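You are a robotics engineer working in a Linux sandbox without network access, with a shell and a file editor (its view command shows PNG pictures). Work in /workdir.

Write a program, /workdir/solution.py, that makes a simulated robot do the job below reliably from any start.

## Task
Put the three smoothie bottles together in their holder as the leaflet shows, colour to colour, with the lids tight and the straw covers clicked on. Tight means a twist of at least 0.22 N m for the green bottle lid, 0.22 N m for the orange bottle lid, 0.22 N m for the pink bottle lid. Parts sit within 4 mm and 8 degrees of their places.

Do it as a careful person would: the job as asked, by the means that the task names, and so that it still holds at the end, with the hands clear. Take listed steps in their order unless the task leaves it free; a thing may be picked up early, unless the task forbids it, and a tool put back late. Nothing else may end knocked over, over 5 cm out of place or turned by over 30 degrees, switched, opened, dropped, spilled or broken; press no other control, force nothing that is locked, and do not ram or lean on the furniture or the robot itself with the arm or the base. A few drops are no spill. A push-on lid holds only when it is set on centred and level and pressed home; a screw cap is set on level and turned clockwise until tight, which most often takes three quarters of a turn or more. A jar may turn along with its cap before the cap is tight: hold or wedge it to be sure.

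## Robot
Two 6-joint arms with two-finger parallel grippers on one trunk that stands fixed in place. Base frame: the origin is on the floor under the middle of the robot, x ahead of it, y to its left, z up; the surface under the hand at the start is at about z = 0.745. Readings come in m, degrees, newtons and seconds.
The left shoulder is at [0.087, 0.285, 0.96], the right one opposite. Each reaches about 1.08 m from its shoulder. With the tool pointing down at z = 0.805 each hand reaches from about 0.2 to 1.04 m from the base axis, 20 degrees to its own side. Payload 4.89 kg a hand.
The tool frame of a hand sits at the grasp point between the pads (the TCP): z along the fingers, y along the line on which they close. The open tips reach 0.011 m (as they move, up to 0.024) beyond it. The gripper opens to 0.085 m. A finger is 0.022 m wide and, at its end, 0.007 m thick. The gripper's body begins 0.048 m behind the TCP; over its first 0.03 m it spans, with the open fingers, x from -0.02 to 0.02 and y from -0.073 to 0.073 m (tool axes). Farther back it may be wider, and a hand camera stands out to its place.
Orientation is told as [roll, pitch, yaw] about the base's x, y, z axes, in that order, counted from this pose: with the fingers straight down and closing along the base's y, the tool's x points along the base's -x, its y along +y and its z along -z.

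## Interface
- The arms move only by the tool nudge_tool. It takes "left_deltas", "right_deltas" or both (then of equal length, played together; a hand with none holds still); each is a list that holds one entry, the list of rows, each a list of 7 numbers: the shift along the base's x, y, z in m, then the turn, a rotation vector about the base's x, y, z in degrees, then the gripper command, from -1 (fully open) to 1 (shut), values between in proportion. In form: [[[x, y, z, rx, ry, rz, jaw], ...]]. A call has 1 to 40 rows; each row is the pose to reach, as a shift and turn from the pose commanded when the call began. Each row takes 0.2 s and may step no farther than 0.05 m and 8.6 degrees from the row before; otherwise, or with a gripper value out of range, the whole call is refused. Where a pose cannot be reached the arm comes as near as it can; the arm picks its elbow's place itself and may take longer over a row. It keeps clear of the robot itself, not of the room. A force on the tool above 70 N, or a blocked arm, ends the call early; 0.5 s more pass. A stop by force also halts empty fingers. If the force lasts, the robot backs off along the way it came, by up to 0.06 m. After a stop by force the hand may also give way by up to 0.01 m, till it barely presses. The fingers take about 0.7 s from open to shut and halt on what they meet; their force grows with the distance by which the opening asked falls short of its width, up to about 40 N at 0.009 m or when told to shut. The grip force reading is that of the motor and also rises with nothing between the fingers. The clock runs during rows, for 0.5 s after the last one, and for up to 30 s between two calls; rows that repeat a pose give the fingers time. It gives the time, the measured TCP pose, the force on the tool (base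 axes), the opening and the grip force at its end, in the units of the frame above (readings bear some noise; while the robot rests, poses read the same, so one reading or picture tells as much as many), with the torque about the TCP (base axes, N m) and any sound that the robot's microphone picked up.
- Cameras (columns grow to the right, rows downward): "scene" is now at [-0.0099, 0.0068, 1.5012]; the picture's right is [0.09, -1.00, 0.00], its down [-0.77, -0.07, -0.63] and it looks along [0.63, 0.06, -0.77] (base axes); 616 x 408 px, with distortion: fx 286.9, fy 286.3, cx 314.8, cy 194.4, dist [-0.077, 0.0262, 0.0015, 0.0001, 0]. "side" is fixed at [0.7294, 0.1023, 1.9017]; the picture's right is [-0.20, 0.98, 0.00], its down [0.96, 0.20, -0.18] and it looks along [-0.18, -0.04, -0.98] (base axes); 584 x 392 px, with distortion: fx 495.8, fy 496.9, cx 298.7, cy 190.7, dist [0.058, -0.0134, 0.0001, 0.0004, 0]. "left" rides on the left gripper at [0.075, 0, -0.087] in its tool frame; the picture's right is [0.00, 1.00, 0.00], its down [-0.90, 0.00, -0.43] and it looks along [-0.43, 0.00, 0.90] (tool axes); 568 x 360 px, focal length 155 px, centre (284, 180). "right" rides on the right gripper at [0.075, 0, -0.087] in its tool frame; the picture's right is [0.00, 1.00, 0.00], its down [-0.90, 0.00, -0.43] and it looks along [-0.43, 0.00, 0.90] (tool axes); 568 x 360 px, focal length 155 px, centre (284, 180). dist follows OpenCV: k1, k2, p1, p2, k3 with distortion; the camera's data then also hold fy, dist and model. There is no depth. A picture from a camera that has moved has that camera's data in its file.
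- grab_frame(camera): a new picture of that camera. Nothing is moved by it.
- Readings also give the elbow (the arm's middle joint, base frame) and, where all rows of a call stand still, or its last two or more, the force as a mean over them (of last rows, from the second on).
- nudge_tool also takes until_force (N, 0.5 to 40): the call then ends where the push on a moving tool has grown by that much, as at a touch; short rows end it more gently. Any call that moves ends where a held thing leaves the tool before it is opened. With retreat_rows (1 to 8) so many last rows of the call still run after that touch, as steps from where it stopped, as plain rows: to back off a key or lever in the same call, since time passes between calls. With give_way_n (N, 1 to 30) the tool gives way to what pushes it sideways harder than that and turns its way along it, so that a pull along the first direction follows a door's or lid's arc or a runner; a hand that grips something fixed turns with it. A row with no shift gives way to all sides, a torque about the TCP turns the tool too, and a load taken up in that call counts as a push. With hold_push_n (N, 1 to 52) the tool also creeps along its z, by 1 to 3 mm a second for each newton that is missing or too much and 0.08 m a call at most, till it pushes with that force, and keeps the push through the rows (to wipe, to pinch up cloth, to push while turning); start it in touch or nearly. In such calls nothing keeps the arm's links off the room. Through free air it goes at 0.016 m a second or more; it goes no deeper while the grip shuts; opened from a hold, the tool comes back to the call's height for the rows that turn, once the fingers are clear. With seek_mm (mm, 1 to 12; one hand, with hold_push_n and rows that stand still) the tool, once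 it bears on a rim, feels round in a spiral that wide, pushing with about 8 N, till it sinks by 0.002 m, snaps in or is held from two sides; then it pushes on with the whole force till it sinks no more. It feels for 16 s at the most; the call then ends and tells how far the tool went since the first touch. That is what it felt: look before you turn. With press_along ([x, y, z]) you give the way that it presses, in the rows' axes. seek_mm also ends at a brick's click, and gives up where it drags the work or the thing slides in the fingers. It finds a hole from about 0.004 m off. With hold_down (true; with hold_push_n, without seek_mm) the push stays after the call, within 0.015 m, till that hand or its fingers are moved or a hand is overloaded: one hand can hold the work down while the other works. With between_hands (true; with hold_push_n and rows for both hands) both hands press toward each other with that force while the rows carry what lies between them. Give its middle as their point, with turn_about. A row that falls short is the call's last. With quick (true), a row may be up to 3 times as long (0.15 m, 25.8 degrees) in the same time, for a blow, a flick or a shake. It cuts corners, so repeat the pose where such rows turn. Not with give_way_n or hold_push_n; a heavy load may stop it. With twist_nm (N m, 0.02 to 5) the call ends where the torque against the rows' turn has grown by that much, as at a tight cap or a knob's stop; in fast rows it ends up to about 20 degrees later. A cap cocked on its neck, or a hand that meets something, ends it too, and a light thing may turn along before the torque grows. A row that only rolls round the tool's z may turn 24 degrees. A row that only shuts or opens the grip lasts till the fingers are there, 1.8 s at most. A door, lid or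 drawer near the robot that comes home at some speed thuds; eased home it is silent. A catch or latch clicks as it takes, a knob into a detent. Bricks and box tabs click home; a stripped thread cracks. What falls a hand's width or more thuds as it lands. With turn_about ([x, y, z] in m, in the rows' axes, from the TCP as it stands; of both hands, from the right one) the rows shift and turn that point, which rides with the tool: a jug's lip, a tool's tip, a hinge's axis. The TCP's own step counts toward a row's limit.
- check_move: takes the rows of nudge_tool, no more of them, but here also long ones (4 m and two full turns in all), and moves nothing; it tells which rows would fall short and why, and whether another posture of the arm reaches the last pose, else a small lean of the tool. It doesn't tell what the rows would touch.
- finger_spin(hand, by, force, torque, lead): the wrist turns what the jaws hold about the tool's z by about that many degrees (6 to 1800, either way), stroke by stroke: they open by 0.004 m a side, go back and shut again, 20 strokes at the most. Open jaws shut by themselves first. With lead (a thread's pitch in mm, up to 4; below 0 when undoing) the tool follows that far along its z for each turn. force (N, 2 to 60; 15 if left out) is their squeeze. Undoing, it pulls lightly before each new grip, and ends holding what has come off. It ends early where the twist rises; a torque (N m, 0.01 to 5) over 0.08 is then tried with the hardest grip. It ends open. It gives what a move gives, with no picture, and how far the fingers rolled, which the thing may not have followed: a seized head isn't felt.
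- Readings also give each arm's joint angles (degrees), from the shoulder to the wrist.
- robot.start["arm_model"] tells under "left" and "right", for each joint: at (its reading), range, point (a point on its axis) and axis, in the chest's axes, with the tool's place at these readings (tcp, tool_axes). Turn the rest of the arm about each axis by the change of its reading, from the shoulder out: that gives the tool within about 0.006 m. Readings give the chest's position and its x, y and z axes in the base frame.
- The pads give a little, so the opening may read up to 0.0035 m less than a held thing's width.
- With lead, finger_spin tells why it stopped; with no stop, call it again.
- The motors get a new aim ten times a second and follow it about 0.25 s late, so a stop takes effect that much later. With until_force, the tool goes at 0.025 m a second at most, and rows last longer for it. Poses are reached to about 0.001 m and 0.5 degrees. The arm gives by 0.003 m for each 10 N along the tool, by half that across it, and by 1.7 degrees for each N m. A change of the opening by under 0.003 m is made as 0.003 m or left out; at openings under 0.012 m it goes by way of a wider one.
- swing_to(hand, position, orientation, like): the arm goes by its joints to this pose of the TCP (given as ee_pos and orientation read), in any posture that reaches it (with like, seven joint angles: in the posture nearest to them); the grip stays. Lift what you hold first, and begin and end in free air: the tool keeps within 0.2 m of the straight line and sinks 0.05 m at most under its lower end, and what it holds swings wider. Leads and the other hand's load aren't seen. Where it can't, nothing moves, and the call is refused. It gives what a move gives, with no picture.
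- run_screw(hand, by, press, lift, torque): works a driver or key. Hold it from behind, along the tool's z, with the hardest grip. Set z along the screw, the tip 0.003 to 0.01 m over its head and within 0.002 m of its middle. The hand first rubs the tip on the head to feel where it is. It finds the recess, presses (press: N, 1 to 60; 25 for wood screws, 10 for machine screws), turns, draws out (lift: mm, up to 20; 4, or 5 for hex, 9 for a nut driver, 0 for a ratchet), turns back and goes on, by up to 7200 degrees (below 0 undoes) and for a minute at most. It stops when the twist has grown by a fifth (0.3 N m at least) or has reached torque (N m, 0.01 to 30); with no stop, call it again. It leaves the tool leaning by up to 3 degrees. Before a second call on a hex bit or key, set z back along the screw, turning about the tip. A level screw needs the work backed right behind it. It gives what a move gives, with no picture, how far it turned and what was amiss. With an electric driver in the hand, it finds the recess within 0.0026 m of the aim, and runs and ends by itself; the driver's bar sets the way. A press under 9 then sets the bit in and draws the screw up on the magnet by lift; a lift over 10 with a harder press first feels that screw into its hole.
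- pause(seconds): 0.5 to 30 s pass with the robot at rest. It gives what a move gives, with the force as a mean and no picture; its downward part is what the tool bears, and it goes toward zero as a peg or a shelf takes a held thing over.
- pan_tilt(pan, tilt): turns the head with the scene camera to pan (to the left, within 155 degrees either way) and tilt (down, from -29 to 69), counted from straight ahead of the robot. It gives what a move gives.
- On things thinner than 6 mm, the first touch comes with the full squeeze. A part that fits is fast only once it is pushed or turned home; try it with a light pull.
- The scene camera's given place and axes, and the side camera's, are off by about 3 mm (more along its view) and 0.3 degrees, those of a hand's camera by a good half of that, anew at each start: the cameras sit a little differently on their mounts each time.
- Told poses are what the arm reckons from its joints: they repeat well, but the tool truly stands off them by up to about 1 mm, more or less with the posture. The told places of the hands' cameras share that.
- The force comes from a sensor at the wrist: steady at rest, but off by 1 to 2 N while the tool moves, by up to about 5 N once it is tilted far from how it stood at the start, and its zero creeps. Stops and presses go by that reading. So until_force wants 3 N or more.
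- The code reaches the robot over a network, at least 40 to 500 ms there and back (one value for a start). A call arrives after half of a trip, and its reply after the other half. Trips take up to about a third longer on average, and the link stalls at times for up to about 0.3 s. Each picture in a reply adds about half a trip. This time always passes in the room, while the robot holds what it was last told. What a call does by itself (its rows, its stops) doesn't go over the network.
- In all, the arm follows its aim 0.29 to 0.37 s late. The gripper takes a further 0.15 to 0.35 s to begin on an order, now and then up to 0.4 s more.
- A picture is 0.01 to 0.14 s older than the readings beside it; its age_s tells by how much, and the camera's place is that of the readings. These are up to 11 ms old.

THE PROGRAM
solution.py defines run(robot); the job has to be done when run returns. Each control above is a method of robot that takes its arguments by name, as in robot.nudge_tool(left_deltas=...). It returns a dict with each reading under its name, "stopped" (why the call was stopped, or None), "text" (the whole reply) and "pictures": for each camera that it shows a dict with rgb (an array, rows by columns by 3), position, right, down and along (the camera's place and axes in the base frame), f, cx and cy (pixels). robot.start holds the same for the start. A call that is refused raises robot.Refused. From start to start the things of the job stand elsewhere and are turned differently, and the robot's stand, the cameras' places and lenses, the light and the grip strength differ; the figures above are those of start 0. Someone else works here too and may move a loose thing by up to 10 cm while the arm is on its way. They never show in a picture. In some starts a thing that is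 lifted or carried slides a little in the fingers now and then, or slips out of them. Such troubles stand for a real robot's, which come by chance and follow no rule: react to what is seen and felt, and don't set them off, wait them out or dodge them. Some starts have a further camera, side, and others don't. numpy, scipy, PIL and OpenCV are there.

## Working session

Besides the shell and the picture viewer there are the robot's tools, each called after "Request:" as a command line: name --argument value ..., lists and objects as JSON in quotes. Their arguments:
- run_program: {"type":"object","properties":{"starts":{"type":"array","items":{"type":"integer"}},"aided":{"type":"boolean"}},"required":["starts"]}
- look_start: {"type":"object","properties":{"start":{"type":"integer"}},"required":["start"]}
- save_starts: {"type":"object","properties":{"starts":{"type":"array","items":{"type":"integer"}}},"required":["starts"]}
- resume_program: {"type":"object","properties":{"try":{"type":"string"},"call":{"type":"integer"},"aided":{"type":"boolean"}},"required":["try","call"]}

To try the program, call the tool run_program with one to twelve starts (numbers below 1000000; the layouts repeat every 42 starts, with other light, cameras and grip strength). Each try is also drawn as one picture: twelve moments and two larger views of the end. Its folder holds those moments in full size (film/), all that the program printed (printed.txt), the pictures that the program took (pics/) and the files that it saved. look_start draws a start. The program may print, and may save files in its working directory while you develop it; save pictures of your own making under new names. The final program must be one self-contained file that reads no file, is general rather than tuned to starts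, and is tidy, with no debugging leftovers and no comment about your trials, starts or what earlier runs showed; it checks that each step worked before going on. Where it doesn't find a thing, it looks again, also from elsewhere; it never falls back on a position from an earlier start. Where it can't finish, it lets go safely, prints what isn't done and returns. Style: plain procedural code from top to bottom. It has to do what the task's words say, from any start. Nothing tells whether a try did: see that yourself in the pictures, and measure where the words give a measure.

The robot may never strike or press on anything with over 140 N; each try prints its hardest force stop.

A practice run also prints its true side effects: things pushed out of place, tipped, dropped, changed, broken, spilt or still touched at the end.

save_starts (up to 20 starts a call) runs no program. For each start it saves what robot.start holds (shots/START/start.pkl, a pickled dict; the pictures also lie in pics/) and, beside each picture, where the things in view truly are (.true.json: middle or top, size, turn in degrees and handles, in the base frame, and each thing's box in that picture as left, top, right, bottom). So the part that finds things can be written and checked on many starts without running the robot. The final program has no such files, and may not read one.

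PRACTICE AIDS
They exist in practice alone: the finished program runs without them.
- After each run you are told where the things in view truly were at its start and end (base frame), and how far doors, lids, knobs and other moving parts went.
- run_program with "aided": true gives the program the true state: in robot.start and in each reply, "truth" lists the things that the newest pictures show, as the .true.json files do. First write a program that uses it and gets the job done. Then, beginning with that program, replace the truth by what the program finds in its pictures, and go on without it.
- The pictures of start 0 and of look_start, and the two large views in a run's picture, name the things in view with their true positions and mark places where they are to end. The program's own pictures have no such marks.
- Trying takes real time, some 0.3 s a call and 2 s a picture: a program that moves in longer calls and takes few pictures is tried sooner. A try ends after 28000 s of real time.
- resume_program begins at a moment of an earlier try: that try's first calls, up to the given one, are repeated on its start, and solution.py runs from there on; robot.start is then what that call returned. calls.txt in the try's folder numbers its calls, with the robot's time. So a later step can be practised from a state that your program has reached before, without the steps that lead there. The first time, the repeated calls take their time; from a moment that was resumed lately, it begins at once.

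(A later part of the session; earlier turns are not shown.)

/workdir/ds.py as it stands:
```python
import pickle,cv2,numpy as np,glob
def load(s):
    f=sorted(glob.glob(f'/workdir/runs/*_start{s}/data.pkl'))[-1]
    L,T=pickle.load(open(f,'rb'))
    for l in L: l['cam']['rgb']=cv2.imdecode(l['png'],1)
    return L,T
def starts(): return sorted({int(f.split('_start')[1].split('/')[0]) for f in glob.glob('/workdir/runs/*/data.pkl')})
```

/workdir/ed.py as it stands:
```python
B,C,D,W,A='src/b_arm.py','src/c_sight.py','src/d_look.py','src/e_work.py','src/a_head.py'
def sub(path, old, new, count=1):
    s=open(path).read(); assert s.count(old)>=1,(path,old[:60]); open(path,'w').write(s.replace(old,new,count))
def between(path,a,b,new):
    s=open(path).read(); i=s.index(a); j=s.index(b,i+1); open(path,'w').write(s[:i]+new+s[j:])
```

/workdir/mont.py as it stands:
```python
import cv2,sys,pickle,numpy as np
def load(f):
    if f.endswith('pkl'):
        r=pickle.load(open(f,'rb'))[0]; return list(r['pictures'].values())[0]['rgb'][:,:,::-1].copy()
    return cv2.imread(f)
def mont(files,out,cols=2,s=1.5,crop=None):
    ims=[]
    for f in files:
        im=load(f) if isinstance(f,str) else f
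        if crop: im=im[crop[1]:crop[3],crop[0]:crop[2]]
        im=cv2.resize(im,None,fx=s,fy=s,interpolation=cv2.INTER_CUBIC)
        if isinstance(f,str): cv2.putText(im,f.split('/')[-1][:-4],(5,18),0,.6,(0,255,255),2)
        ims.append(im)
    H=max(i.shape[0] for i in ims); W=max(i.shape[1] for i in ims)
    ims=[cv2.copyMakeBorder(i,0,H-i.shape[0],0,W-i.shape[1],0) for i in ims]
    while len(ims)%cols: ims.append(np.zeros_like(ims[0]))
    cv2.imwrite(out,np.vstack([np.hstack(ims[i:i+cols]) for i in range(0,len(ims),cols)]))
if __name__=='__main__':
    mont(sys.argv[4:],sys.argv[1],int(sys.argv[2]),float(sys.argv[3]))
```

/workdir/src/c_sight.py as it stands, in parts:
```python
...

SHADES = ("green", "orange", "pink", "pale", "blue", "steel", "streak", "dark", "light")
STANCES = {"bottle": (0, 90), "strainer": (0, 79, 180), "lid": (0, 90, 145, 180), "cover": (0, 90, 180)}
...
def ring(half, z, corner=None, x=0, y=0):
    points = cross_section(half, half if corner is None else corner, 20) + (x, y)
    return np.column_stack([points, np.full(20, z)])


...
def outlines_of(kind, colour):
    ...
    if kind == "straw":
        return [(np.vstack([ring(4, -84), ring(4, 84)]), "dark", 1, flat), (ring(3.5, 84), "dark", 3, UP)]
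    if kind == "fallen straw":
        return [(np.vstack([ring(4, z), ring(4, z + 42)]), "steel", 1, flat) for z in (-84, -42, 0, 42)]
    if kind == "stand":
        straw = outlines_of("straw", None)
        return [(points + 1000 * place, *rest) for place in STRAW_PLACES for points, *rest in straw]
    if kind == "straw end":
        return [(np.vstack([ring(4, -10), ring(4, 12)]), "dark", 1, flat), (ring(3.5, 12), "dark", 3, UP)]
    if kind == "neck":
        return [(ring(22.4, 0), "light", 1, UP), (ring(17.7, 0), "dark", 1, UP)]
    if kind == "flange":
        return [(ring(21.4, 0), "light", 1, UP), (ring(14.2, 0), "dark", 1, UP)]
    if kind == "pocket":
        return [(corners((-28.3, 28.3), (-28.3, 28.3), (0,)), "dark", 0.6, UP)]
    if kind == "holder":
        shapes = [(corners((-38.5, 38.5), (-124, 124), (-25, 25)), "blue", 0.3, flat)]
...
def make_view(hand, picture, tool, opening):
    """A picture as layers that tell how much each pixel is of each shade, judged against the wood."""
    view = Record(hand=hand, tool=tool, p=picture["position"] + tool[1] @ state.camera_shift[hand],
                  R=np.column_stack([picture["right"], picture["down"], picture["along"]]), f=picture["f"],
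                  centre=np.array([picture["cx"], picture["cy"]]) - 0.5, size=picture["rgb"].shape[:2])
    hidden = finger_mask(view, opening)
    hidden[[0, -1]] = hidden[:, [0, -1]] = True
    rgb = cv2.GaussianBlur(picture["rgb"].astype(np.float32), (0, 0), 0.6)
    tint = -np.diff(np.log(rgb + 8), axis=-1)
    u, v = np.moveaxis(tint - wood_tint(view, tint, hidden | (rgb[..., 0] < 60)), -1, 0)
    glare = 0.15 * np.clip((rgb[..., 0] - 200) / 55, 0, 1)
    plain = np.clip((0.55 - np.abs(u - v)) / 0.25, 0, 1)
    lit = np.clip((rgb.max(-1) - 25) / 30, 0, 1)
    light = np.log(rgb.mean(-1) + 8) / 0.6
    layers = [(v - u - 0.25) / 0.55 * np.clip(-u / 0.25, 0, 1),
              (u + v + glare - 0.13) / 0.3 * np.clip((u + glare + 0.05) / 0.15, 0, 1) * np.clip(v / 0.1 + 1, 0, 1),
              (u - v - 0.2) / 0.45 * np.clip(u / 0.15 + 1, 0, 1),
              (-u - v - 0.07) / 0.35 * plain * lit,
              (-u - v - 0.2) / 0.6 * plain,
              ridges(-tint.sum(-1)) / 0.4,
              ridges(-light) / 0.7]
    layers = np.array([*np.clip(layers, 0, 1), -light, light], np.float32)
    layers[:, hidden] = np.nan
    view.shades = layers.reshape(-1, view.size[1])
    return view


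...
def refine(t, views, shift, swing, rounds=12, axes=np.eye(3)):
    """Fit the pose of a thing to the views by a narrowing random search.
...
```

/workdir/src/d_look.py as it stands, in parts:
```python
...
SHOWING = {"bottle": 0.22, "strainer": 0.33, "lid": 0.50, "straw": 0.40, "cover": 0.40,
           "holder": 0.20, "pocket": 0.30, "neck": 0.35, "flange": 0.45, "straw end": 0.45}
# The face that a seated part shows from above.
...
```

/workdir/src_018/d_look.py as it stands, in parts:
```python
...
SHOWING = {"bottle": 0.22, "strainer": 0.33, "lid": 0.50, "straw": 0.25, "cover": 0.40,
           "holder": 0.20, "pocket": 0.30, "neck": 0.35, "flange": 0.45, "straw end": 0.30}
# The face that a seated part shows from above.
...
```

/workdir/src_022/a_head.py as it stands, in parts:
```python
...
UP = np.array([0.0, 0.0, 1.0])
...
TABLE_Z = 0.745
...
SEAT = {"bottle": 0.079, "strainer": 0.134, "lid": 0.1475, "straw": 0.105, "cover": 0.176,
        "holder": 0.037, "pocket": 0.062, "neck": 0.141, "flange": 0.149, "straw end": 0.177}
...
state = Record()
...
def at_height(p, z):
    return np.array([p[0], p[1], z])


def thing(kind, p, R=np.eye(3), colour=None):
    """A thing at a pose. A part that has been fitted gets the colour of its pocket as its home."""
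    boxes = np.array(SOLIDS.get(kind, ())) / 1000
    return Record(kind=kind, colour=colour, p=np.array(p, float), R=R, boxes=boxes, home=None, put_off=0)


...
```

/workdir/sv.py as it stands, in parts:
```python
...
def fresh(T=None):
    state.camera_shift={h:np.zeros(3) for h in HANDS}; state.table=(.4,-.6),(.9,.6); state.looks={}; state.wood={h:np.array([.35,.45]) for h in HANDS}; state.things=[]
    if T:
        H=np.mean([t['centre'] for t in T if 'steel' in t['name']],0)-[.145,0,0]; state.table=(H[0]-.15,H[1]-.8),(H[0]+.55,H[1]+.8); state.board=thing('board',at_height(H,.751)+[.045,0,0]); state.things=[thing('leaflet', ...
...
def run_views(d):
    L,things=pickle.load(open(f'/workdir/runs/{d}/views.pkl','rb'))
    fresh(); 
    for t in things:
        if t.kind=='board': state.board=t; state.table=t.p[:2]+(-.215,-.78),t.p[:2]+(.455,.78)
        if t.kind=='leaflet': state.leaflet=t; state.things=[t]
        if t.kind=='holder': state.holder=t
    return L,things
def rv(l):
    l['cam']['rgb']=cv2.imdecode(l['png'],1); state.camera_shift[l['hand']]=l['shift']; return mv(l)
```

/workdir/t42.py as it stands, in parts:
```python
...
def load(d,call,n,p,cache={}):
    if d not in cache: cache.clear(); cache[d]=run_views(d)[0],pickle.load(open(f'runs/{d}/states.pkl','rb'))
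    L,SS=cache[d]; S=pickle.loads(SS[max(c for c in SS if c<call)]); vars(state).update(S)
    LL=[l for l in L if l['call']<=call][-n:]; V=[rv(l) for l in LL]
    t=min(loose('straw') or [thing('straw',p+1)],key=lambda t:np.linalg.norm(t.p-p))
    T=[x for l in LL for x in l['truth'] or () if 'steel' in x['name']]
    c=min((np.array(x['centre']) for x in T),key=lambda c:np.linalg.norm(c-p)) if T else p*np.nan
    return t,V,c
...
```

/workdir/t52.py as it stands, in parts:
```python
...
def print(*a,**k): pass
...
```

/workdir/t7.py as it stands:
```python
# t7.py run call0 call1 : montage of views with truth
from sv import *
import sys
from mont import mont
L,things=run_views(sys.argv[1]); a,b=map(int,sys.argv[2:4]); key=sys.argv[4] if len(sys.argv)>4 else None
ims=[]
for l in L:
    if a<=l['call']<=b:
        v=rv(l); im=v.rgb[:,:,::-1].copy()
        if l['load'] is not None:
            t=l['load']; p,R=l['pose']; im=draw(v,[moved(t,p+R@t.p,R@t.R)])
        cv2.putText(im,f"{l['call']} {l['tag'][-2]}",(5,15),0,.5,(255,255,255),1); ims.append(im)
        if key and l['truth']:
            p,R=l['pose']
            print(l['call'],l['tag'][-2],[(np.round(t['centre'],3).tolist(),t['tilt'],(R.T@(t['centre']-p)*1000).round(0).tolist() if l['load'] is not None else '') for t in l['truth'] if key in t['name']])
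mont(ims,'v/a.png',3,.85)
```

```bash
cd /workdir && python t7.py 026_start146 584 592 "steel" | cut -c1-250; grep -h "at seat straw end [2-4]" runs/0*/log.txt | awk '{print $NF}' | sort -n | tr '\n' ' '; grep -H "at seat straw end [2-4]" runs/0*/log.txt | awk '$NF>0.17' | cut -c1-140; cat sv.py
```

```text
586 views_round [([0.46, -0.062, 0.85], 1, ''), ([0.468, 0.106, 0.85], 1, ''), ([0.464, 0.021, 0.85], 0, '')]
588 views_round [([0.46, -0.062, 0.85], 1, ''), ([0.468, 0.106, 0.85], 1, ''), ([0.464, 0.021, 0.85], 0, '')]
590 views_round [([0.46, -0.062, 0.85], 1, ''), ([0.468, 0.106, 0.85], 1, ''), ([0.464, 0.021, 0.85], 0, '')]
592 views_round [([0.46, -0.062, 0.85], 1, ''), ([0.468, 0.106, 0.85], 1, ''), ([0.464, 0.021, 0.85], 0, '')]
-0.01 -0.01 -0.01 -0.0 -0.0 0.0 0.0 0.01 0.01 0.01 0.01 0.01 0.01 0.01 0.01 0.01 0.01 0.02 0.02 0.02 0.02 0.02 0.02 0.02 0.02 0.02 0.02 0.03 0.03 0.03 0.03 0.03 0.03 0.03 0.03 0.03 0.03 0.03 0.03 0.04 0.04 0.04 0.05 0.05 0.05 0.05 0.05 0.05 0.05 0.05 0.06 0.06 0.06 0.06 0.06 0.07 0.07 0.07 0.07 0.08 0.08 0.08 0.08 0.08 0.08 0.08 0.09 0.09 0.09 0.09 0.09 0.09 0.09 0.1 0.1 0.11 0.11 0.11 0.11 0.12 0.12 0.12 0.12 0.12 0.12 0.12 0.12 0.12 0.12 0.12 0.13 0.13 0.14 0.14 0.14 0.15 0.15 0.15 0.15 0.15 0.16 0.16 0.18 0.18 0.18 0.19 0.19 0.2 0.2 0.21 0.21 0.21 0.22 0.22 0.22 0.22 0.22 0.22 0.22 0.23 0.23 0.23 0.23 0.24 0.24 0.25 0.25 0.25 0.27 0.27 0.28 0.28 0.28 0.28 0.28 0.29 0.35 0.57 0.59 0.64 0.65 0.66 0.67 0.69 0.69 0.7 0.73 0.74 0.76 0.81 0.82 0.82 0.82 0.87 0.87 0.88 runs/015_start19/log.txt: 425  785.4 at seat straw end 4 [ 1.1 -3.3  0. ] 0.0 0.21
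runs/017_start56/log.txt: 466  872.9 at seat straw end 4 [ 0.6 -3.7  0. ] 0.0 0.28
runs/018_start74/log.txt: 401  721.8 at seat straw end 4 [ 0.7 -3.8  0. ] 0.0 0.2
runs/018_start78/log.txt: 385  690.1 at seat straw end 4 [-0.7 -4.1  0. ] 0.0 0.22
runs/018_start80/log.txt: 412  960.9 at seat straw end 4 [-2.9  0.2  0. ] 0.0 0.35
runs/018_start81/log.txt: 442  825.5 at seat straw end 4 [ 0.6 -1.9  0. ] 0.0 0.29
runs/019_start81/log.txt:  86  940.4 at seat straw end 4 [-1.  -1.6  0. ] 0.0 0.73
runs/021_start83/log.txt: 582 1145.3 at seat straw end 4 [0.4 0.4 0. ] 0.0 0.69
runs/021_start87/log.txt: 966 2064.0 at seat straw end 4 [ 1.6 -1.7  0. ] 0.0 0.82
runs/021_start88/log.txt: 786 1725.2 at seat straw end 4 [-0.2 -0.1  0. ] 0.0 0.21
runs/021_start88/log.txt: 830 1823.8 at seat straw end 4 [-0.9  0.3  0. ] 0.0 0.23
runs/021_start89/log.txt: 556 1004.1 at seat straw end 4 [-0.6  0.6  0. ] 0.0 0.82
runs/021_start91/log.txt: 819 1793.2 at seat straw end 4 [1.2 0.2 0. ] 0.0 0.21
runs/023_start112/log.txt: 781 1609.2 at seat straw end 4 [10.2 -9.1  0. ] 0.0 0.2
runs/023_start112/log.txt: 922 1925.0 at seat straw end 4 [10.2  9.8  0. ] 0.0 0.18
runs/023_start113/log.txt: 766 1556.4 at seat straw end 4 [-0.6 -0.2  0. ] 0.0 0.74
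runs/023_start115/log.txt: 586 1037.9 at seat straw end 4 [-9.8 -9.8  0. ] 0.0 0.24
runs/023_start117/log.txt: 761 1468.3 at seat straw end 4 [-2.4 -1.   0. ] 0.0 0.81
runs/023_start122/log.txt: 574 1124.1 at seat straw end 4 [-0.5  1.2  0. ] 0.0 0.19
runs/024_start124/log.txt: 433  800.0 at seat straw end 4 [-0.2 -0.   0. ] 0.0 0.65
runs/024_start127/log.txt: 553 1065.8 at seat straw end 4 [ 2.  -1.1  0. ] 0.0 0.22
runs/024_start127/log.txt: 599 1159.5 at seat straw end 4 [ 0.8 -1.3  0. ] 0.0 0.22
runs/024_start127/log.txt: 746 1468.2 at seat straw end 4 [ 1.3 -1.9  0. ] 0.0 0.76
runs/024_start128/log.txt: 600 1187.0 at seat straw end 4 [-2.6  0.2  0. ] 0.0 0.82
runs/024_start128/log.txt: 651 1281.5 at seat straw end 4 [-8.2  9.9  0. ] 0.0 0.28
runs/024_start128/log.txt: 694 1375.2 at seat straw end 4 [-9.8 -9.6  0. ] 0.0 0.22
runs/024_start128/log.txt: 749 1479.2 at seat straw end 4 [ -9.7 -10.    0. ] 0.0 0.23
runs/024_start128/log.txt: 814 1609.7 at seat straw end 4 [-9.9 -9.7  0. ] 0.0 0.23
runs/024_start131/log.txt: 413  741.8 at seat straw end 4 [ 0.5 -1.   0. ] 0.0 0.69
runs/024_start132/log.txt: 608 1350.4 at seat straw end 4 [2.  1.6 0. ] 0.0 0.87
runs/024_start134/log.txt: 483 1123.3 at seat straw end 4 [-0.7  0.8  0. ] 0.0 0.18
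runs/025_start128/log.txt: 691 1397.3 at seat straw end 4 [8.5 8.2 0. ] 0.0 0.19
runs/025_start133/log.txt: 507 1094.4 at seat straw end 4 [ 7.9 -9.7  0. ] 0.0 0.22
runs/025_start136/log.txt: 486  919.6 at seat straw end 4 [-0.2 -0.9  0. ] 0.0 0.64
runs/025_start137/log.txt: 446  898.7 at seat straw end 4 [-1.2 -2.4  0. ] 0.0 0.87
runs/025_start137/log.txt: 493  981.2 at seat straw end 4 [-0.1  0.7  0. ] 0.0 0.88
runs/025_start138/log.txt: 433  807.0 at seat straw end 4 [ 0.5 -0.3  0. ] 0.0 0.59
runs/025_start141/log.txt: 459  820.7 at seat straw end 4 [ 0.  -0.1  0. ] 0.0 0.66
runs/025_start141/log.txt: 529  935.4 at seat straw end 4 [10.1 -9.4  0. ] 0.0 0.22
runs/025_start141/log.txt: 574 1015.7 at seat straw end 4 [-9.1 10.3  0. ] 0.0 0.28
runs/025_start141/log.txt: 615 1099.8 at seat straw end 4 [-10.   -9.1   0. ] 0.0 0.25
runs/025_start141/log.txt: 677 1225.5 at seat straw end 4 [-9.3 10.3  0. ] 0.0 0.28
runs/025_start141/log.txt: 718 1303.5 at seat straw end 4 [-9.6 10.8  0. ] 0.0 0.28
runs/026_start136/log.txt: 441  848.4 at seat straw end 4 [-0.7 -0.6  0. ] 0.0 0.67
runs/026_start144/log.txt: 499  908.8 at seat straw end 4 [-9.3 10.6  0. ] 0.0 0.27
runs/026_start145/log.txt: 740 1523.6 at seat straw end 4 [ -8.8 -10.1   0. ] 0.0 0.23
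runs/026_start146/log.txt: 438  845.9 at seat straw end 4 [ 6.  -4.2  0. ] 0.0 0.22
runs/026_start146/log.txt: 592 1168.1 at seat straw end 4 [-1.1  1.8  0. ] 0.0 0.25
runs/026_start146/log.txt: 619 1241.6 at seat straw end 4 [-2.9  1.6  0. ] 0.0 0.27
runs/026_start146/log.txt: 645 1310.6 at seat straw end 4 [-3.1  1.3  0. ] 0.0 0.24
runs/026_start146/log.txt: 736 1498.3 at seat straw end 4 [-2.8  1.2  0. ] 0.0 0.25
runs/026_start147/log.txt: 613 1239.6 at seat straw end 4 [-0.6  0.2  0. ] 0.0 0.57
runs/026_start148/log.txt: 598 1252.5 at seat straw end 4 [0.8 0.3 0. ] 0.0 0.7
runs/026_start149/log.txt: 521 1282.1 at seat straw end 4 [ 1.6 -2.2  0. ] 0.0 0.18
# offline access to the solution's functions
import os; os.environ['OMP_NUM_THREADS']='1'; os.environ['OPENBLAS_NUM_THREADS']='1'
from ds import *
import time
for n in ('a_head','b_arm','c_sight'): exec(compile(open(f'/workdir/src/{n}.py').read(),n,'exec'))
cv2.setNumThreads(1)
def fresh(T=None):
    state.camera_shift={h:np.zeros(3) for h in HANDS}; state.table=(.4,-.6),(.9,.6); state.looks={}; state.wood={h:np.array([.35,.45]) for h in HANDS}; state.things=[]
    if T:
        H=np.mean([t['centre'] for t in T if 'steel' in t['name']],0)-[.145,0,0]; state.table=(H[0]-.15,H[1]-.8),(H[0]+.55,H[1]+.8); state.board=thing('board',at_height(H,.751)+[.045,0,0]); state.things=[thing('leaflet',t['centre'],turn(UP,t['yaw']+90)) for t in T if 'leaflet' in t['name']]; return at_height(H,.782)
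def mv(l):
    v=make_view(l['hand'],l['cam'],l['pose'],l['opening']); v.rgb=l['cam']['rgb']; return v
def kind_of(n): return 'cover' if 'cover' in n else 'lid' if 'lid' in n else 'bottle' if 'smoothie' in n else 'strainer' if 'insert' in n else 'straw' if 'steel' in n else None
def draw(v,things,im=None,s=1):
    im=cv2.resize(v.rgb[:,:,::-1],None,fx=s,fy=s,interpolation=cv2.INTER_CUBIC) if im is None else im
    for t in things:
        m=looks(t.kind,t.colour)
        for pts,f in zip(m.points,m.facings):
            P=pts@t.R.T+t.p
            if f.any() and (t.R@f)@(v.p-P.mean(0))<0: continue
            q=((project(v,P)+.5)*s-.5)*16
            cv2.polylines(im,[cv2.convexHull(q.astype(np.int32))],True,(255,255,0),1,cv2.LINE_AA,4)
    return im
def crop(v,things,p,r=.05,size=200):
    c=project(v,p); k=size/(2*r*v.f/np.linalg.norm(p-v.p)); im=draw(v,things,s=k)
    return cv2.getRectSubPix(im,(size,size),tuple(map(float,(c+.5)*k)))
def run_views(d):
    L,things=pickle.load(open(f'/workdir/runs/{d}/views.pkl','rb'))
    fresh(); 
    for t in things:
        if t.kind=='board': state.board=t; state.table=t.p[:2]+(-.215,-.78),t.p[:2]+(.455,.78)
        if t.kind=='leaflet': state.leaflet=t; state.things=[t]
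        if t.kind=='holder': state.holder=t
    return L,things
def rv(l):
    l['cam']['rgb']=cv2.imdecode(l['png'],1); state.camera_shift[l['hand']]=l['shift']; return mv(l)
```

View /workdir/v/a.png

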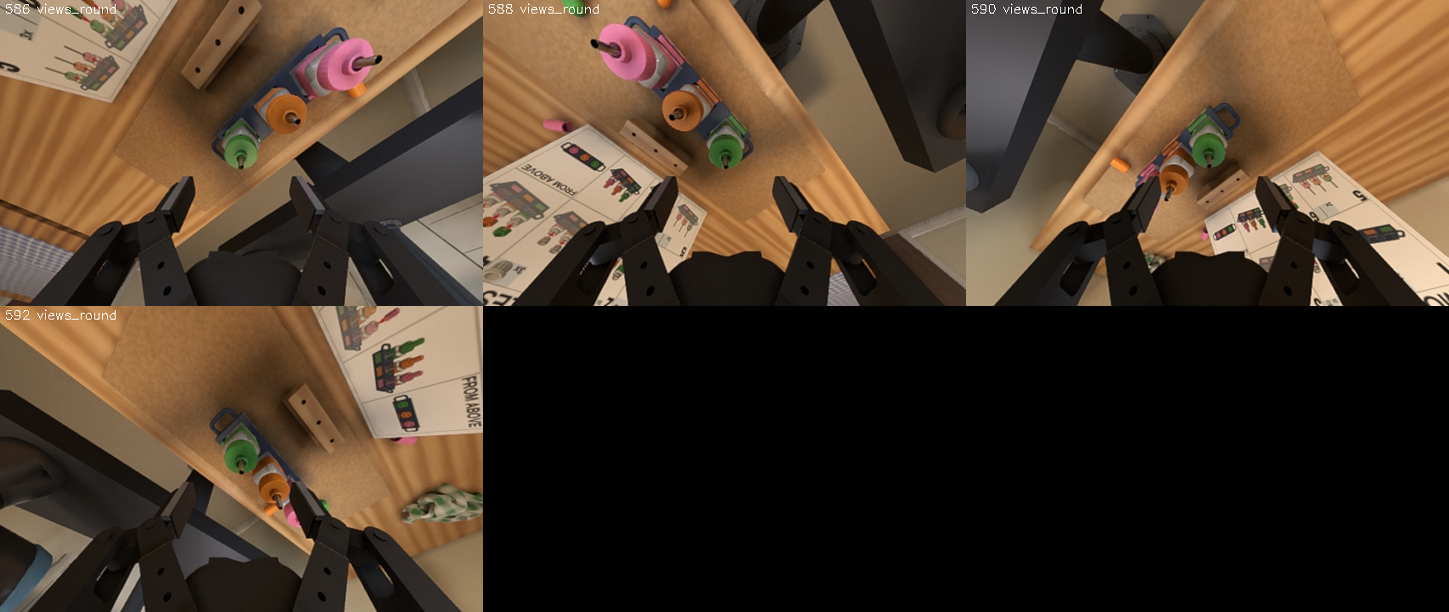

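```bash
cd /workdir && cat > t54.py <<'EOF'
# dataset of look_at_seat views for straws -> /tmp/seat.pkl
from sv import *
import glob,re
out=[]
for f in sorted(glob.glob('runs/02*/log.txt')+glob.glob('runs/01[5-9]*/log.txt')):
    calls=[(int(l.split()[0]),float(l.split()[-1])) for l in open(f) if re.search(r'at seat straw end [2-4]',l)]
    if not calls: continue
    d=f.split('/')[1]
    try: L,things=run_views(d)
    except Exception as e: print(d,e); continue
    for c,sh in calls:
        ls=[l for l in L if c-11<=l['call']<=c and 'look_at_seat' in l['tag']]
        if len(ls)<2 or not ls[-1]['truth']: continue
        T=[t for l in ls for t in l['truth']]
        lids=[t for t in T if 'lid' in t['name'] and abs(t['centre'][2]-.893)<.004]
        if not lids: continue
        cam=np.mean([l['cam']['position'] for l in ls],0)
        lid=min(lids,key=lambda t:np.linalg.norm((t['centre']-cam)[:2]))
        there=any('steel' in t['name'] and np.linalg.norm(np.array(t['centre'])-[*lid['centre'][:2],.85])<.008 for t in T)
        for l in ls: l['truth']=None
        out.append(dict(run=d,call=c,share=sh,there=there,lid=np.array(lid['centre']),colour=lid['name'].split()[0],ls=ls,table=state.table,things=state.things))
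pickle.dump(out,open('/tmp/seat.pkl','wb'))
print(len(out),sorted((o['share'],o['run'],o['call'],o['colour']) for o in out if o['there']))
print(sorted((o['share'] for o in out if not o['there']))[-15:])
EOF
timeout 550 python t54.py
```

```text
156 [(0.16, '015_start7', 441, 'green'), (0.2, '018_start74', 401, 'green'), (0.21, '015_start19', 425, 'green'), (0.22, '018_start78', 385, 'green'), (0.24, '026_start146', 645, 'green'), (0.25, '026_start146', 592, 'green'), (0.25, '026_start146', 736, 'green'), (0.27, '026_start146', 619, 'green'), (0.28, '017_start56', 466, 'green'), (0.35, '018_start80', 412, 'green'), (0.57, '026_start147', 613, 'green'), (0.59, '025_start138', 433, 'green'), (0.64, '025_start136', 486, 'green'), (0.65, '024_start124', 433, 'green'), (0.66, '025_start141', 459, 'green'), (0.67, '026_start136', 441, 'green'), (0.69, '021_start83', 582, 'orange'), (0.69, '024_start131', 413, 'green'), (0.7, '026_start148', 598, 'green'), (0.73, '019_start81', 86, 'orange'), (0.74, '023_start113', 766, 'green'), (0.76, '024_start127', 746, 'pink'), (0.81, '023_start117', 761, 'pink'), (0.82, '021_start87', 966, 'pink'), (0.82, '021_start89', 556, 'orange'), (0.82, '024_start128', 600, 'orange'), (0.87, '024_start132', 608, 'pink'), (0.87, '025_start137', 446, 'orange'), (0.88, '025_start137', 493, 'pink')]
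[0.22, 0.22, 0.22, 0.23, 0.23, 0.23, 0.23, 0.24, 0.25, 0.27, 0.28, 0.28, 0.28, 0.28, 0.29]
```

```bash
cd /workdir && awk '$1>=640 && $1<=790' runs/026_start145/log.txt | cut -c1-200; python t7.py 026_start145 660 715 "steel" | cut -c1-250
```

```text
 641 1324.5 lowered straw (0, 1.4) True 113.0 [2.8, -1.5, 2.3]
 645 1332.2 lowered straw (0, -1.4) True 113.0 [3.2, -1.5, 1.9]
 649 1340.5 lowered straw (3, 0) True 101.0 [3.4, -1.6, 2.6]
 654 1349.6 lowered straw (-3, 0) True 112.9 [2.9, -1.3, 1.8]
 658 1358.0 lowered straw (1.5, 1.5) True 100.9 [3.3, -1.7, 2.2]
 663 1367.7 lowered straw (-1.5, -1.5) True 100.1 [3.3, -2.0, 3.4]
 668 1377.3 lowered straw (1.5, -1.5) True 100.0 [3.6, -2.0, 2.6]
 673 1387.1 lowered straw (-1.5, 1.5) True 99.3 [3.4, -2.2, 2.5]
 678 1396.8 lowered straw (4.5, 0) True 99.0 [3.3, -2.2, 2.4]
 683 1406.5 lowered straw (-4.5, 0) True 98.4 [3.1, -2.2, 2.2]
 688 1416.4 lowered straw (0, 2.8) True 97.1 [3.3, -2.5, 2.3]
 693 1430.5 lowered straw (0, -2.8) True 13.2 [2.6, -1.7, 0.8]
 694 1430.5   text ['heard: thud']
 695 1432.0   text ['heard: thud']
 697 1435.4 at seat straw end 1 [-4.9 -2.4  0. ] 0.0 0.11
 705 1453.0 holder [-0.3  1.1  0. ] -1.4 0.38
 705 1453.0 at seat straw end 4 [-0.2  5.1  0. ] 0.0 0.04
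 705 1453.0 SETBACK advance straw pink the straw does not sit in its place | None
 705 1453.0 > advance straw pink
 714 1473.5 studied straw None right 4 [ 0.5304 -0.064   0.8872] 0 0.17 dz 0.0
 714 1473.5 SETBACK advance straw pink the straw is not where it was | None
 714 1473.5 > advance straw pink
 732 1508.0 holder [-0.8  2.1  0. ] -1.6 0.37
 740 1523.6 holder [-0.6 -1.2  0. ] -1.1 0.39
 740 1523.6 at seat straw end 4 [ -8.8 -10.1   0. ] 0.0 0.23
 740 1523.6 SETBACK advance straw pink a straw is not to be found | None
 740 1523.6 > advance straw pink
 759 1580.8 holder [ 1.1 -0.   0. ] -1.3 0.42
 767 1596.5 holder [-1.2 -0.1  0. ] -1.3 0.4
 767 1596.5 at seat straw end 4 [ 0.7 -1.8  0. ] 0.0 0.01
 767 1596.5 found straw None [ 0.57  -0.018  0.816] 75 0.34 candidates
 767 1596.5 > advance straw pink
 775 1624.0 studied straw None right 4 [0.5707 0.0047 0.8251] 75 0.27 dz 0.0
 777 1627.7 before grasp straw [ 2.2 -8.4  0. ] 0.14 lean 31 0.024
 777 1627.7 SETBACK advance straw pink the straw has moved | None
 777 1627.7 > advance straw pink
 786 1652.7 studied straw None left 4 [ 0.57   -0.0155  0.8171] 74 0.35 dz 0.0
 788 1658.3 before grasp straw [-10.   -8.4   0. ] 0.04 lean 57 0.024
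 788 1658.3 SETBACK advance straw pink the straw has moved | None
 788 1658.3 > advance straw pink
697 finish [([0.258, -0.048, 0.004], 90, ''), ([0.534, 0.108, 0.85], 0, ''), ([0.531, 0.023, 0.85], 0, '')]
699 views_round [([0.26, -0.044, 0.004], 90, ''), ([0.534, 0.108, 0.85], 0, ''), ([0.531, 0.023, 0.85], 0, '')]
701 views_round [([0.26, -0.044, 0.004], 90, ''), ([0.534, 0.108, 0.85], 0, ''), ([0.531, 0.023, 0.85], 0, '')]
703 views_round [([0.26, -0.044, 0.004], 90, ''), ([0.534, 0.108, 0.85], 0, ''), ([0.531, 0.023, 0.85], 0, '')]
705 views_round [([0.26, -0.044, 0.004], 90, ''), ([0.534, 0.108, 0.85], 0, ''), ([0.531, 0.023, 0.85], 0, '')]
708 views_round [([0.26, -0.044, 0.004], 90, ''), ([0.534, 0.108, 0.85], 0, ''), ([0.531, 0.023, 0.85], 0, '')]
710 views_round [([0.26, -0.044, 0.004], 90, ''), ([0.534, 0.108, 0.85], 0, ''), ([0.531, 0.023, 0.85], 0, '')]
712 views_round [([0.26, -0.044, 0.004], 90, ''), ([0.534, 0.108, 0.85], 0, ''), ([0.531, 0.023, 0.85], 0, '')]
714 views_round [([0.26, -0.044, 0.004], 90, ''), ([0.534, 0.108, 0.85], 0, ''), ([0.531, 0.023, 0.85], 0, '')]
```

```bash
cd /workdir && awk '$1>=560 && $1<=641' runs/026_start145/log.txt | cut -c1-200; python t7.py 026_start145 606 630 "steel" | cut -c1-350; grep -c "straw does not go in" runs/02[1-6]*/log.txt | grep -v ":0"
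```

```text
 561 1158.3 gripped straw 0.0076 28.8 [0.8, 1.2, 0.0]
 565 1165.5 holder [-0.1  0.9  0. ] -1.4 0.33
 565 1165.5 aim straw [0.535  0.1078 0.8925] 0.78 [0.7 0.5 0. ] -0.3
 571 1183.8 lowered straw (0, 0) True 0.3 [1.0, 0.7, 0.5]
 575 1188.6 at seat straw end 1 [-0.7 -0.8  0. ] 0.0 0.73
 575 1188.6 > advance straw orange
 584 1209.3 studied straw None right 4 [ 0.7063 -0.0345  0.841 ] 0 0.59 dz 0.4
 586 1211.3 before grasp straw [0.2 0.3 0. ] 0.57 lean 0 0.024
 589 1217.6 gripped straw 0.0076 29.0 [-0.4, -0.4, 0.1]
 593 1223.9 holder [-1.6 -0.   0. ] -1.2 0.39
 593 1223.9 aim straw [0.5303 0.0226 0.8925] 0.62 [-2.4 -0.6  0. ] 0.2
 600 1243.6 lowered straw (0, 0) True -0.4 [-0.3, -0.3, 1.0]
 604 1248.4 at seat straw end 1 [ 0.7 -0.2  0. ] 0.0 0.86
 604 1248.4 > advance straw pink
 613 1268.3 studied straw None left 4 [0.7621 0.3426 0.761 ] 90 0.75 dz 0.6
 615 1273.7 before grasp straw [-0.2  0.5  0. ] 0.74 lean 30 0.024
 618 1280.8 gripped straw 0.008 28.2 [0.8, 1.6, 0.0]
 622 1288.1 holder [ 2.2 -2.6  0. ] -1.1 0.3
 622 1288.1 aim straw [ 0.5316 -0.0627  0.8925] 0.48 [ 2.2 -0.9  0. ] 0.1
 628 1300.3 lowered straw (0, 0) True 113.3 [3.0, -1.4, 2.1]
 633 1309.2 lowered straw (1.5, 0) True 113.2 [2.7, -1.5, 2.4]
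 638 1318.2 lowered straw (-1.5, 0) True 113.1 [2.8, -1.7, 2.4]
 641 1324.5 lowered straw (0, 1.4) True 113.0 [2.8, -1.5, 2.3]
607 views_round [([0.761, 0.344, 0.761], 90, ''), ([0.534, 0.108, 0.85], 0, ''), ([0.531, 0.023, 0.85], 0, '')]
609 views_round [([0.761, 0.344, 0.761], 90, ''), ([0.534, 0.108, 0.85], 0, ''), ([0.531, 0.023, 0.85], 0, '')]
611 views_round [([0.761, 0.344, 0.761], 90, ''), ([0.534, 0.108, 0.85], 0, ''), ([0.531, 0.023, 0.85], 0, '')]
613 views_round [([0.761, 0.344, 0.761], 90, ''), ([0.534, 0.108, 0.85], 0, ''), ([0.531, 0.023, 0.85], 0, '')]
615 grip [([0.761, 0.344, 0.761], 90, ''), ([0.534, 0.108, 0.85], 0, ''), ([0.531, 0.023, 0.85], 0, '')]
619 take [([0.752, 0.331, 0.762], 86, [42.0, -1.0, 45.0]), ([0.534, 0.108, 0.85], 0, [149.0, -304.0, 6.0]), ([0.531, 0.023, 0.85], 0, [114.0, -379.0, -14.0])]
622 aim [([0.56, -0.072, 0.98], 115, [43.0, -1.0, 45.0]), ([0.534, 0.108, 0.85], 0, [117.0, 165.0, 175.0]), ([0.531, 0.023, 0.85], 0, [97.0, 83.0, 175.0])]
624 lower_in [([0.53, -0.063, 1.028], 175, [42.0, -1.0, 45.0]), ([0.534, 0.108, 0.85], 0, [218.0, 165.0, 96.0]), ([0.531, 0.023, 0.85], 0, [208.0, 83.0, 114.0])]
runs/023_start122/log.txt:1
runs/025_start139/log.txt:1
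runs/025_start143/log.txt:1
```

View /workdir/v/a.png

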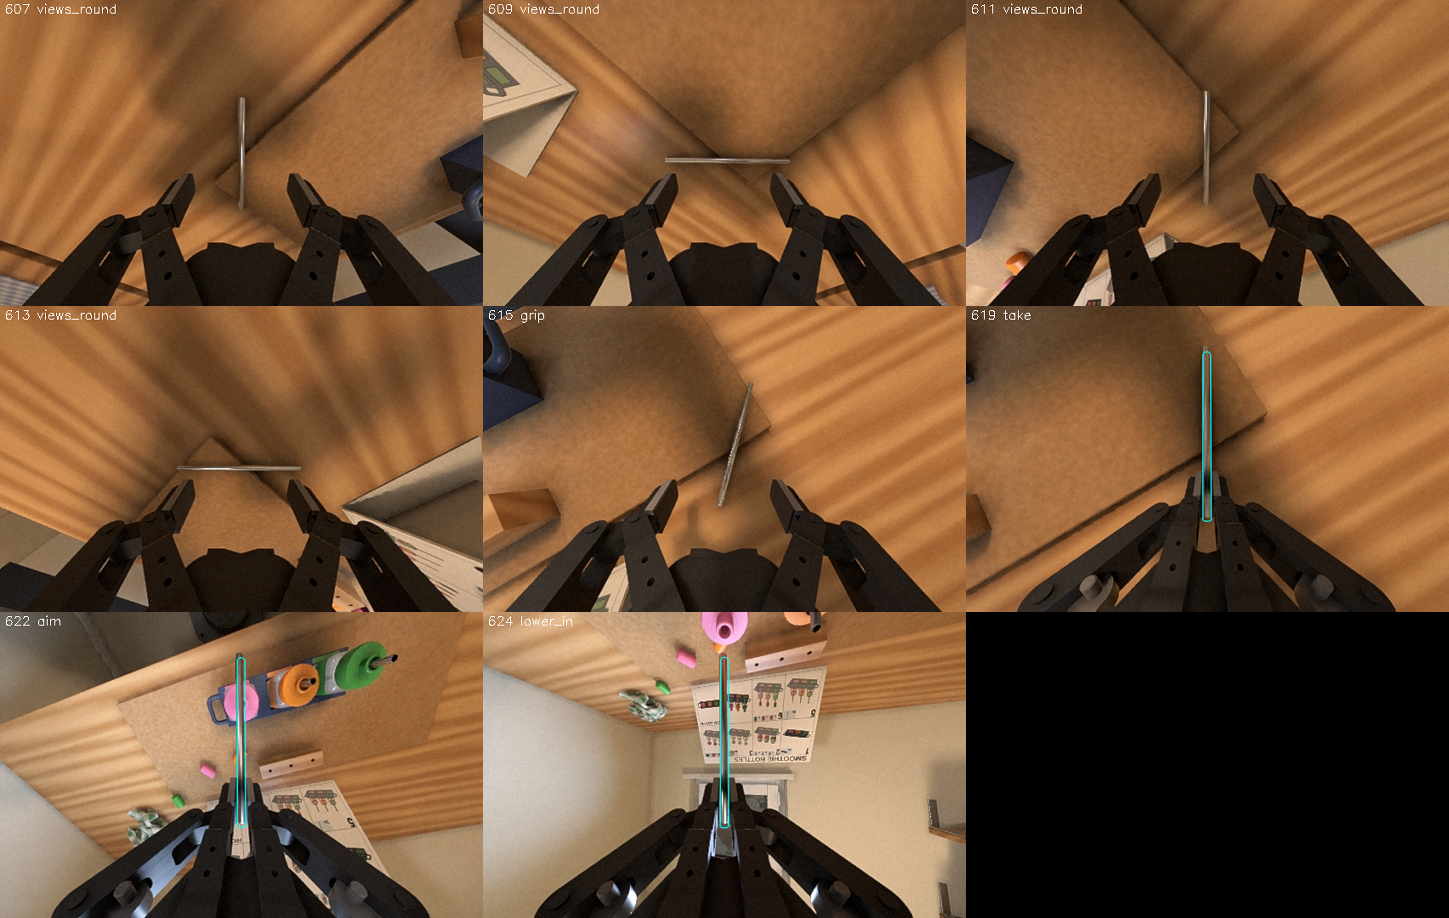

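```bash
cd /workdir && cat > t55.py <<'EOF'
from sv import *
import sys
data=pickle.load(open('/tmp/seat.pkl','rb'))
_o=outlines_of
V={}
def outlines_of(kind,colour):
    if kind in V: return V[kind](colour)
    return _o(kind,colour)
flat=np.zeros(3)
side=np.vstack([ring(4,-10),ring(4,12)])
SHADES=SHADES+('grey',)
V['a']=lambda c:[(side,'dark',1,flat),(ring(3.5,12),'dark',3,UP)]
V['b']=lambda c:[(side,'grey',1,flat)]
V['c']=lambda c:[(side,'grey',1,flat),(ring(3.5,12),'dark',2,UP)]
V['d']=lambda c:[(side,'grey',1,flat),(side,'dark',1,flat),(ring(3.5,12),'dark',3,UP)]
V['e']=lambda c:[(side,'steel',1,flat)]
V['f']=lambda c:[(np.vstack([ring(4,2),ring(4,12)]),'grey',1,flat)]
res={k:[] for k in V}
for o in data:
    fresh(); state.table=o['table']; state.things=o['things']
    views=[]
    SHADES=SHADES[:9]
    for l in o['ls']:
        v=rv(l); s=v.shades.reshape(9,*v.size)
        v.shades=np.concatenate([s,(1-s[:3].max(0))[None]]).reshape(-1,v.size[1]).astype(np.float32); views.append(v)
    SHADES=SHADES+('grey',)
    for k in V:
        t=thing(k,at_height(o['lid'],TABLE_Z+SEAT['straw end']))
        fit=refine(t,views,(0.003,0.003,0),0)
        res[k].append((o['there'],o['colour'][0],round(fit.share,2),round(np.linalg.norm(fit.p-t.p)*1000)))
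for k,r in res.items():
    print(k,'THERE',[(c,float(s),d) for _,c,s,d in sorted((x for x in r if x[0]),key=lambda x:x[2])[:12]])
    print('  NOT',[(c,float(s),d) for _,c,s,d in sorted((x for x in r if not x[0] and x[3]<7),key=lambda x:-x[2])[:8]])
EOF
timeout 570 python t55.py
```

```text
a THERE [('o', 0.01, 11), ('g', 0.01, 2), ('g', 0.01, 3), ('o', 0.02, 15), ('p', 0.02, 12), ('g', 0.03, 4), ('p', 0.04, 2), ('g', 0.04, 5), ('g', 0.05, 4), ('g', 0.05, 6), ('o', 0.06, 4), ('g', 0.08, 4)]
  NOT [('g', 0.21, 3), ('g', 0.21, 3), ('g', 0.21, 4), ('o', 0.2, 4), ('o', 0.2, 4), ('p', 0.19, 5), ('g', 0.19, 3), ('o', 0.19, 4)]
b THERE [('o', 0.01, 11), ('g', 0.01, 2), ('g', 0.01, 3), ('o', 0.02, 15), ('p', 0.02, 12), ('g', 0.03, 4), ('p', 0.04, 2), ('g', 0.04, 5), ('g', 0.05, 4), ('g', 0.05, 6), ('o', 0.06, 4), ('g', 0.08, 4)]
  NOT [('g', 0.21, 3), ('g', 0.21, 3), ('g', 0.21, 4), ('o', 0.2, 4), ('o', 0.2, 4), ('p', 0.19, 5), ('g', 0.19, 3), ('o', 0.19, 4)]
c THERE [('o', 0.01, 11), ('g', 0.01, 2), ('g', 0.01, 3), ('o', 0.02, 15), ('p', 0.02, 12), ('g', 0.03, 4), ('p', 0.04, 2), ('g', 0.04, 5), ('g', 0.05, 4), ('g', 0.05, 6), ('o', 0.06, 4), ('g', 0.08, 4)]
  NOT [('g', 0.21, 3), ('g', 0.21, 3), ('g', 0.21, 4), ('o', 0.2, 4), ('o', 0.2, 4), ('p', 0.19, 5), ('g', 0.19, 3), ('o', 0.19, 4)]
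d THERE [('o', 0.01, 11), ('g', 0.01, 2), ('g', 0.01, 3), ('o', 0.02, 15), ('p', 0.02, 12), ('g', 0.03, 4), ('p', 0.04, 2), ('g', 0.04, 5), ('g', 0.05, 4), ('g', 0.05, 6), ('o', 0.06, 4), ('g', 0.08, 4)]
  NOT [('g', 0.21, 3), ('g', 0.21, 3), ('g', 0.21, 4), ('o', 0.2, 4), ('o', 0.2, 4), ('p', 0.19, 5), ('g', 0.19, 3), ('o', 0.19, 4)]
e THERE [('o', 0.01, 11), ('g', 0.01, 2), ('g', 0.01, 3), ('o', 0.02, 15), ('p', 0.02, 12), ('g', 0.03, 4), ('p', 0.04, 2), ('g', 0.04, 5), ('g', 0.05, 4), ('g', 0.05, 6), ('o', 0.06, 4), ('g', 0.08, 4)]
  NOT [('g', 0.21, 3), ('g', 0.21, 3), ('g', 0.21, 4), ('o', 0.2, 4), ('o', 0.2, 4), ('p', 0.19, 5), ('g', 0.19, 3), ('o', 0.19, 4)]
f THERE [('o', 0.01, 11), ('g', 0.01, 2), ('g', 0.01, 3), ('o', 0.02, 15), ('p', 0.02, 12), ('g', 0.03, 4), ('p', 0.04, 2), ('g', 0.04, 5), ('g', 0.05, 4), ('g', 0.05, 6), ('o', 0.06, 4), ('g', 0.08, 4)]
  NOT [('g', 0.21, 3), ('g', 0.21, 3), ('g', 0.21, 4), ('o', 0.2, 4), ('o', 0.2, 4), ('p', 0.19, 5), ('g', 0.19, 3), ('o', 0.19, 4)]
```

```bash
cd /workdir && sed -i 's/^res={k/import sv; sv.outlines_of=outlines_of\nres={k/; s/    SHADES=SHADES\[:9\]/    sv.SHADES=sv.SHADES[:9]/; s/^    SHADES=SHADES+(.grey.,)/    sv.SHADES=sv.SHADES+("grey",)/' t55.py && timeout 570 python t55.py
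```

```text
a THERE [('g', 0.25, 2), ('g', 0.26, 0), ('g', 0.26, 2), ('g', 0.28, 2), ('g', 0.5, 1), ('g', 0.57, 1), ('g', 0.58, 1), ('g', 0.59, 1), ('g', 0.6, 0), ('g', 0.62, 0), ('g', 0.63, 0), ('g', 0.64, 1)]
  NOT [('g', 0.23, 3), ('g', 0.22, 1), ('g', 0.22, 3), ('g', 0.21, 0), ('g', 0.21, 2), ('g', 0.18, 1), ('g', 0.18, 2), ('g', 0.18, 3)]
b THERE [('p', 0.04, 4), ('p', 0.15, 4), ('p', 0.16, 3), ('p', 0.22, 3), ('o', 0.23, 1), ('o', 0.26, 1), ('o', 0.27, 2), ('p', 0.35, 2), ('o', 0.35, 1), ('o', 0.45, 2), ('g', 0.46, 1), ('g', 0.5, 1)]
  NOT [('o', 0.16, 6), ('o', 0.06, 6), ('o', 0.02, 5), ('o', 0.01, 5), ('g', 0.0, 6), ('o', 0.0, 6), ('p', 0.0, 6), ('p', -0.01, 6)]
c THERE [('g', 0.38, 2), ('g', 0.41, 1), ('g', 0.42, 1), ('p', 0.46, 0), ('g', 0.46, 1), ('o', 0.53, 4), ('o', 0.55, 0), ('p', 0.55, 2), ('p', 0.55, 3), ('p', 0.59, 3), ('o', 0.62, 1), ('g', 0.63, 1)]
  NOT [('o', 0.09, 6), ('g', 0.04, 6), ('g', 0.04, 6), ('o', 0.01, 6), ('o', 0.0, 5), ('o', 0.0, 6), ('g', -0.01, 6), ('g', -0.01, 1)]
d THERE [('g', 0.27, 1), ('g', 0.32, 1), ('g', 0.32, 1), ('g', 0.35, 1), ('g', 0.5, 1), ('o', 0.55, 1), ('g', 0.56, 1), ('g', 0.57, 1), ('g', 0.59, 1), ('g', 0.59, 1), ('g', 0.6, 0), ('g', 0.61, 0)]
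  NOT [('g', 0.12, 1), ('g', 0.12, 3), ('g', 0.12, 3), ('g', 0.11, 0), ('g', 0.1, 2), ('g', 0.09, 5), ('g', 0.09, 5), ('g', 0.09, 3)]
e THERE [('g', 0.06, 7), ('p', 0.11, 4), ('g', 0.11, 5), ('g', 0.11, 4), ('g', 0.12, 8), ('p', 0.12, 6), ('g', 0.12, 8), ('g', 0.14, 10), ('g', 0.14, 10), ('p', 0.14, 4), ('p', 0.14, 5), ('g', 0.15, 10)]
  NOT [('o', 0.2, 6), ('g', 0.17, 1), ('g', 0.17, 3), ('g', 0.17, 2), ('g', 0.16, 4), ('g', 0.16, 6), ('p', 0.16, 6), ('g', 0.16, 3)]
f THERE [('p', 0.08, 4), ('p', 0.17, 4), ('o', 0.18, 4), ('p', 0.18, 3), ('o', 0.18, 4), ('o', 0.2, 4), ('o', 0.22, 3), ('o', 0.24, 2), ('p', 0.26, 4), ('g', 0.27, 1), ('p', 0.3, 3), ('g', 0.31, 0)]
  NOT [('o', 0.18, 2), ('p', 0.14, 1), ('p', 0.14, 2), ('p', 0.13, 1), ('p', 0.13, 2), ('o', 0.05, 4), ('o', 0.05, 3), ('o', 0.04, 3)]
```

```bash
cd /workdir && cat > /tmp/e2.py <<'EOF'
exec(open('/workdir/ed.py').read())
sub(C,'"steel", "streak", "dark", "light")','"steel", "streak", "unpainted", "dark", "light")')
sub(C,'''    layers = np.array([*np.clip(layers, 0, 1), -light, light], np.float32)
''','''    layers = np.clip(layers, 0, 1)
    layers = np.array([*layers, 1 - layers[:3].max(0), -light, light], np.float32)
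''')
sub(C,'''return [(np.vstack([ring(4, -10), ring(4, 12)]), "dark", 1, flat), (ring(3.5, 12), "dark", 3, UP)]''','''return [(np.vstack([ring(4, -10), ring(4, 12)]), "unpainted", 1, flat), (ring(3.5, 12), "dark", 2, UP)]''')
sub(D,'"straw end": 0.45}','"straw end": 0.30}')
EOF
python /tmp/e2.py; cat > t56.py <<'EOF'
from sv import *
import glob,re
data=pickle.load(open('/tmp/seat.pkl','rb'))
def test(lid,views):
    t=thing('straw end',at_height(lid,TABLE_Z+SEAT['straw end'])); fit=refine(t,views,(0.003,0.003,0),0)
    return round(float(fit.share),2),round(np.linalg.norm(fit.p-t.p)*1000)
neg=[]
for o in data[::2]:
    if o['there']: continue
    fresh(); state.table=o['table']; state.things=o['things']
    neg+=[(*test(o['lid'],[rv(l)]),o['colour'][0]) for l in o['ls']]
print(len(neg),'single negatives',sorted(x for x in neg if x[1]<7)[::-1][:12])
pos=[]
for f in sorted(glob.glob('runs/02[56]*/log.txt')):
    calls=[(int(l.split()[0]),float(l.split()[-1])) for l in open(f) if re.search(r'at seat straw end 1',l)]
    L,things=run_views(f.split('/')[1])
    for c,sh in calls:
        l=[l for l in L if l['call']==c][0]
        lids=[t for t in l['truth'] if 'lid' in t['name']]
        lid=min(lids,key=lambda t:np.linalg.norm((t['centre']-l['pose'][0])[:2]))
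        pos.append((*test(lid['centre'],[rv(l)]),sh,lid['name'][0],f[5:17]))
print(len(pos),sorted(pos)[:14])
EOF
timeout 570 python t56.py
```

```text
244 single negatives [(0.44, 5, 'o'), (0.33, 6, 'p'), (0.29, 6, 'g'), (0.29, 5, 'o'), (0.27, 4, 'o'), (0.26, 5, 'o'), (0.25, 6, 'g'), (0.23, 6, 'p'), (0.23, 6, 'o'), (0.21, 6, 'o'), (0.21, 5, 'o'), (0.21, 5, 'o')]
59 [(0.2, 5, 0.56, 'o', '025_start133'), (0.25, 1, 0.44, 'p', '025_start143'), (0.26, 2, 0.3, 'p', '025_start128'), (0.26, 13, 0.11, 'p', '026_start145'), (0.27, 1, 0.5, 'p', '025_start141'), (0.36, 0, 0.87, 'p', '026_start152'), (0.38, 1, 0.82, 'p', '026_start151'), (0.41, 2, 0.9, 'o', '025_start135'), (0.42, 3, 0.84, 'o', '026_start150'), (0.44, 0, 0.88, 'o', '025_start143'), (0.44, 1, 0.82, 'o', '025_start140'), (0.46, 1, 0.86, 'o', '026_start139'), (0.48, 0, 0.86, 'p', '026_start144'), (0.49, 1, 0.87, 'p', '026_start140')]
```

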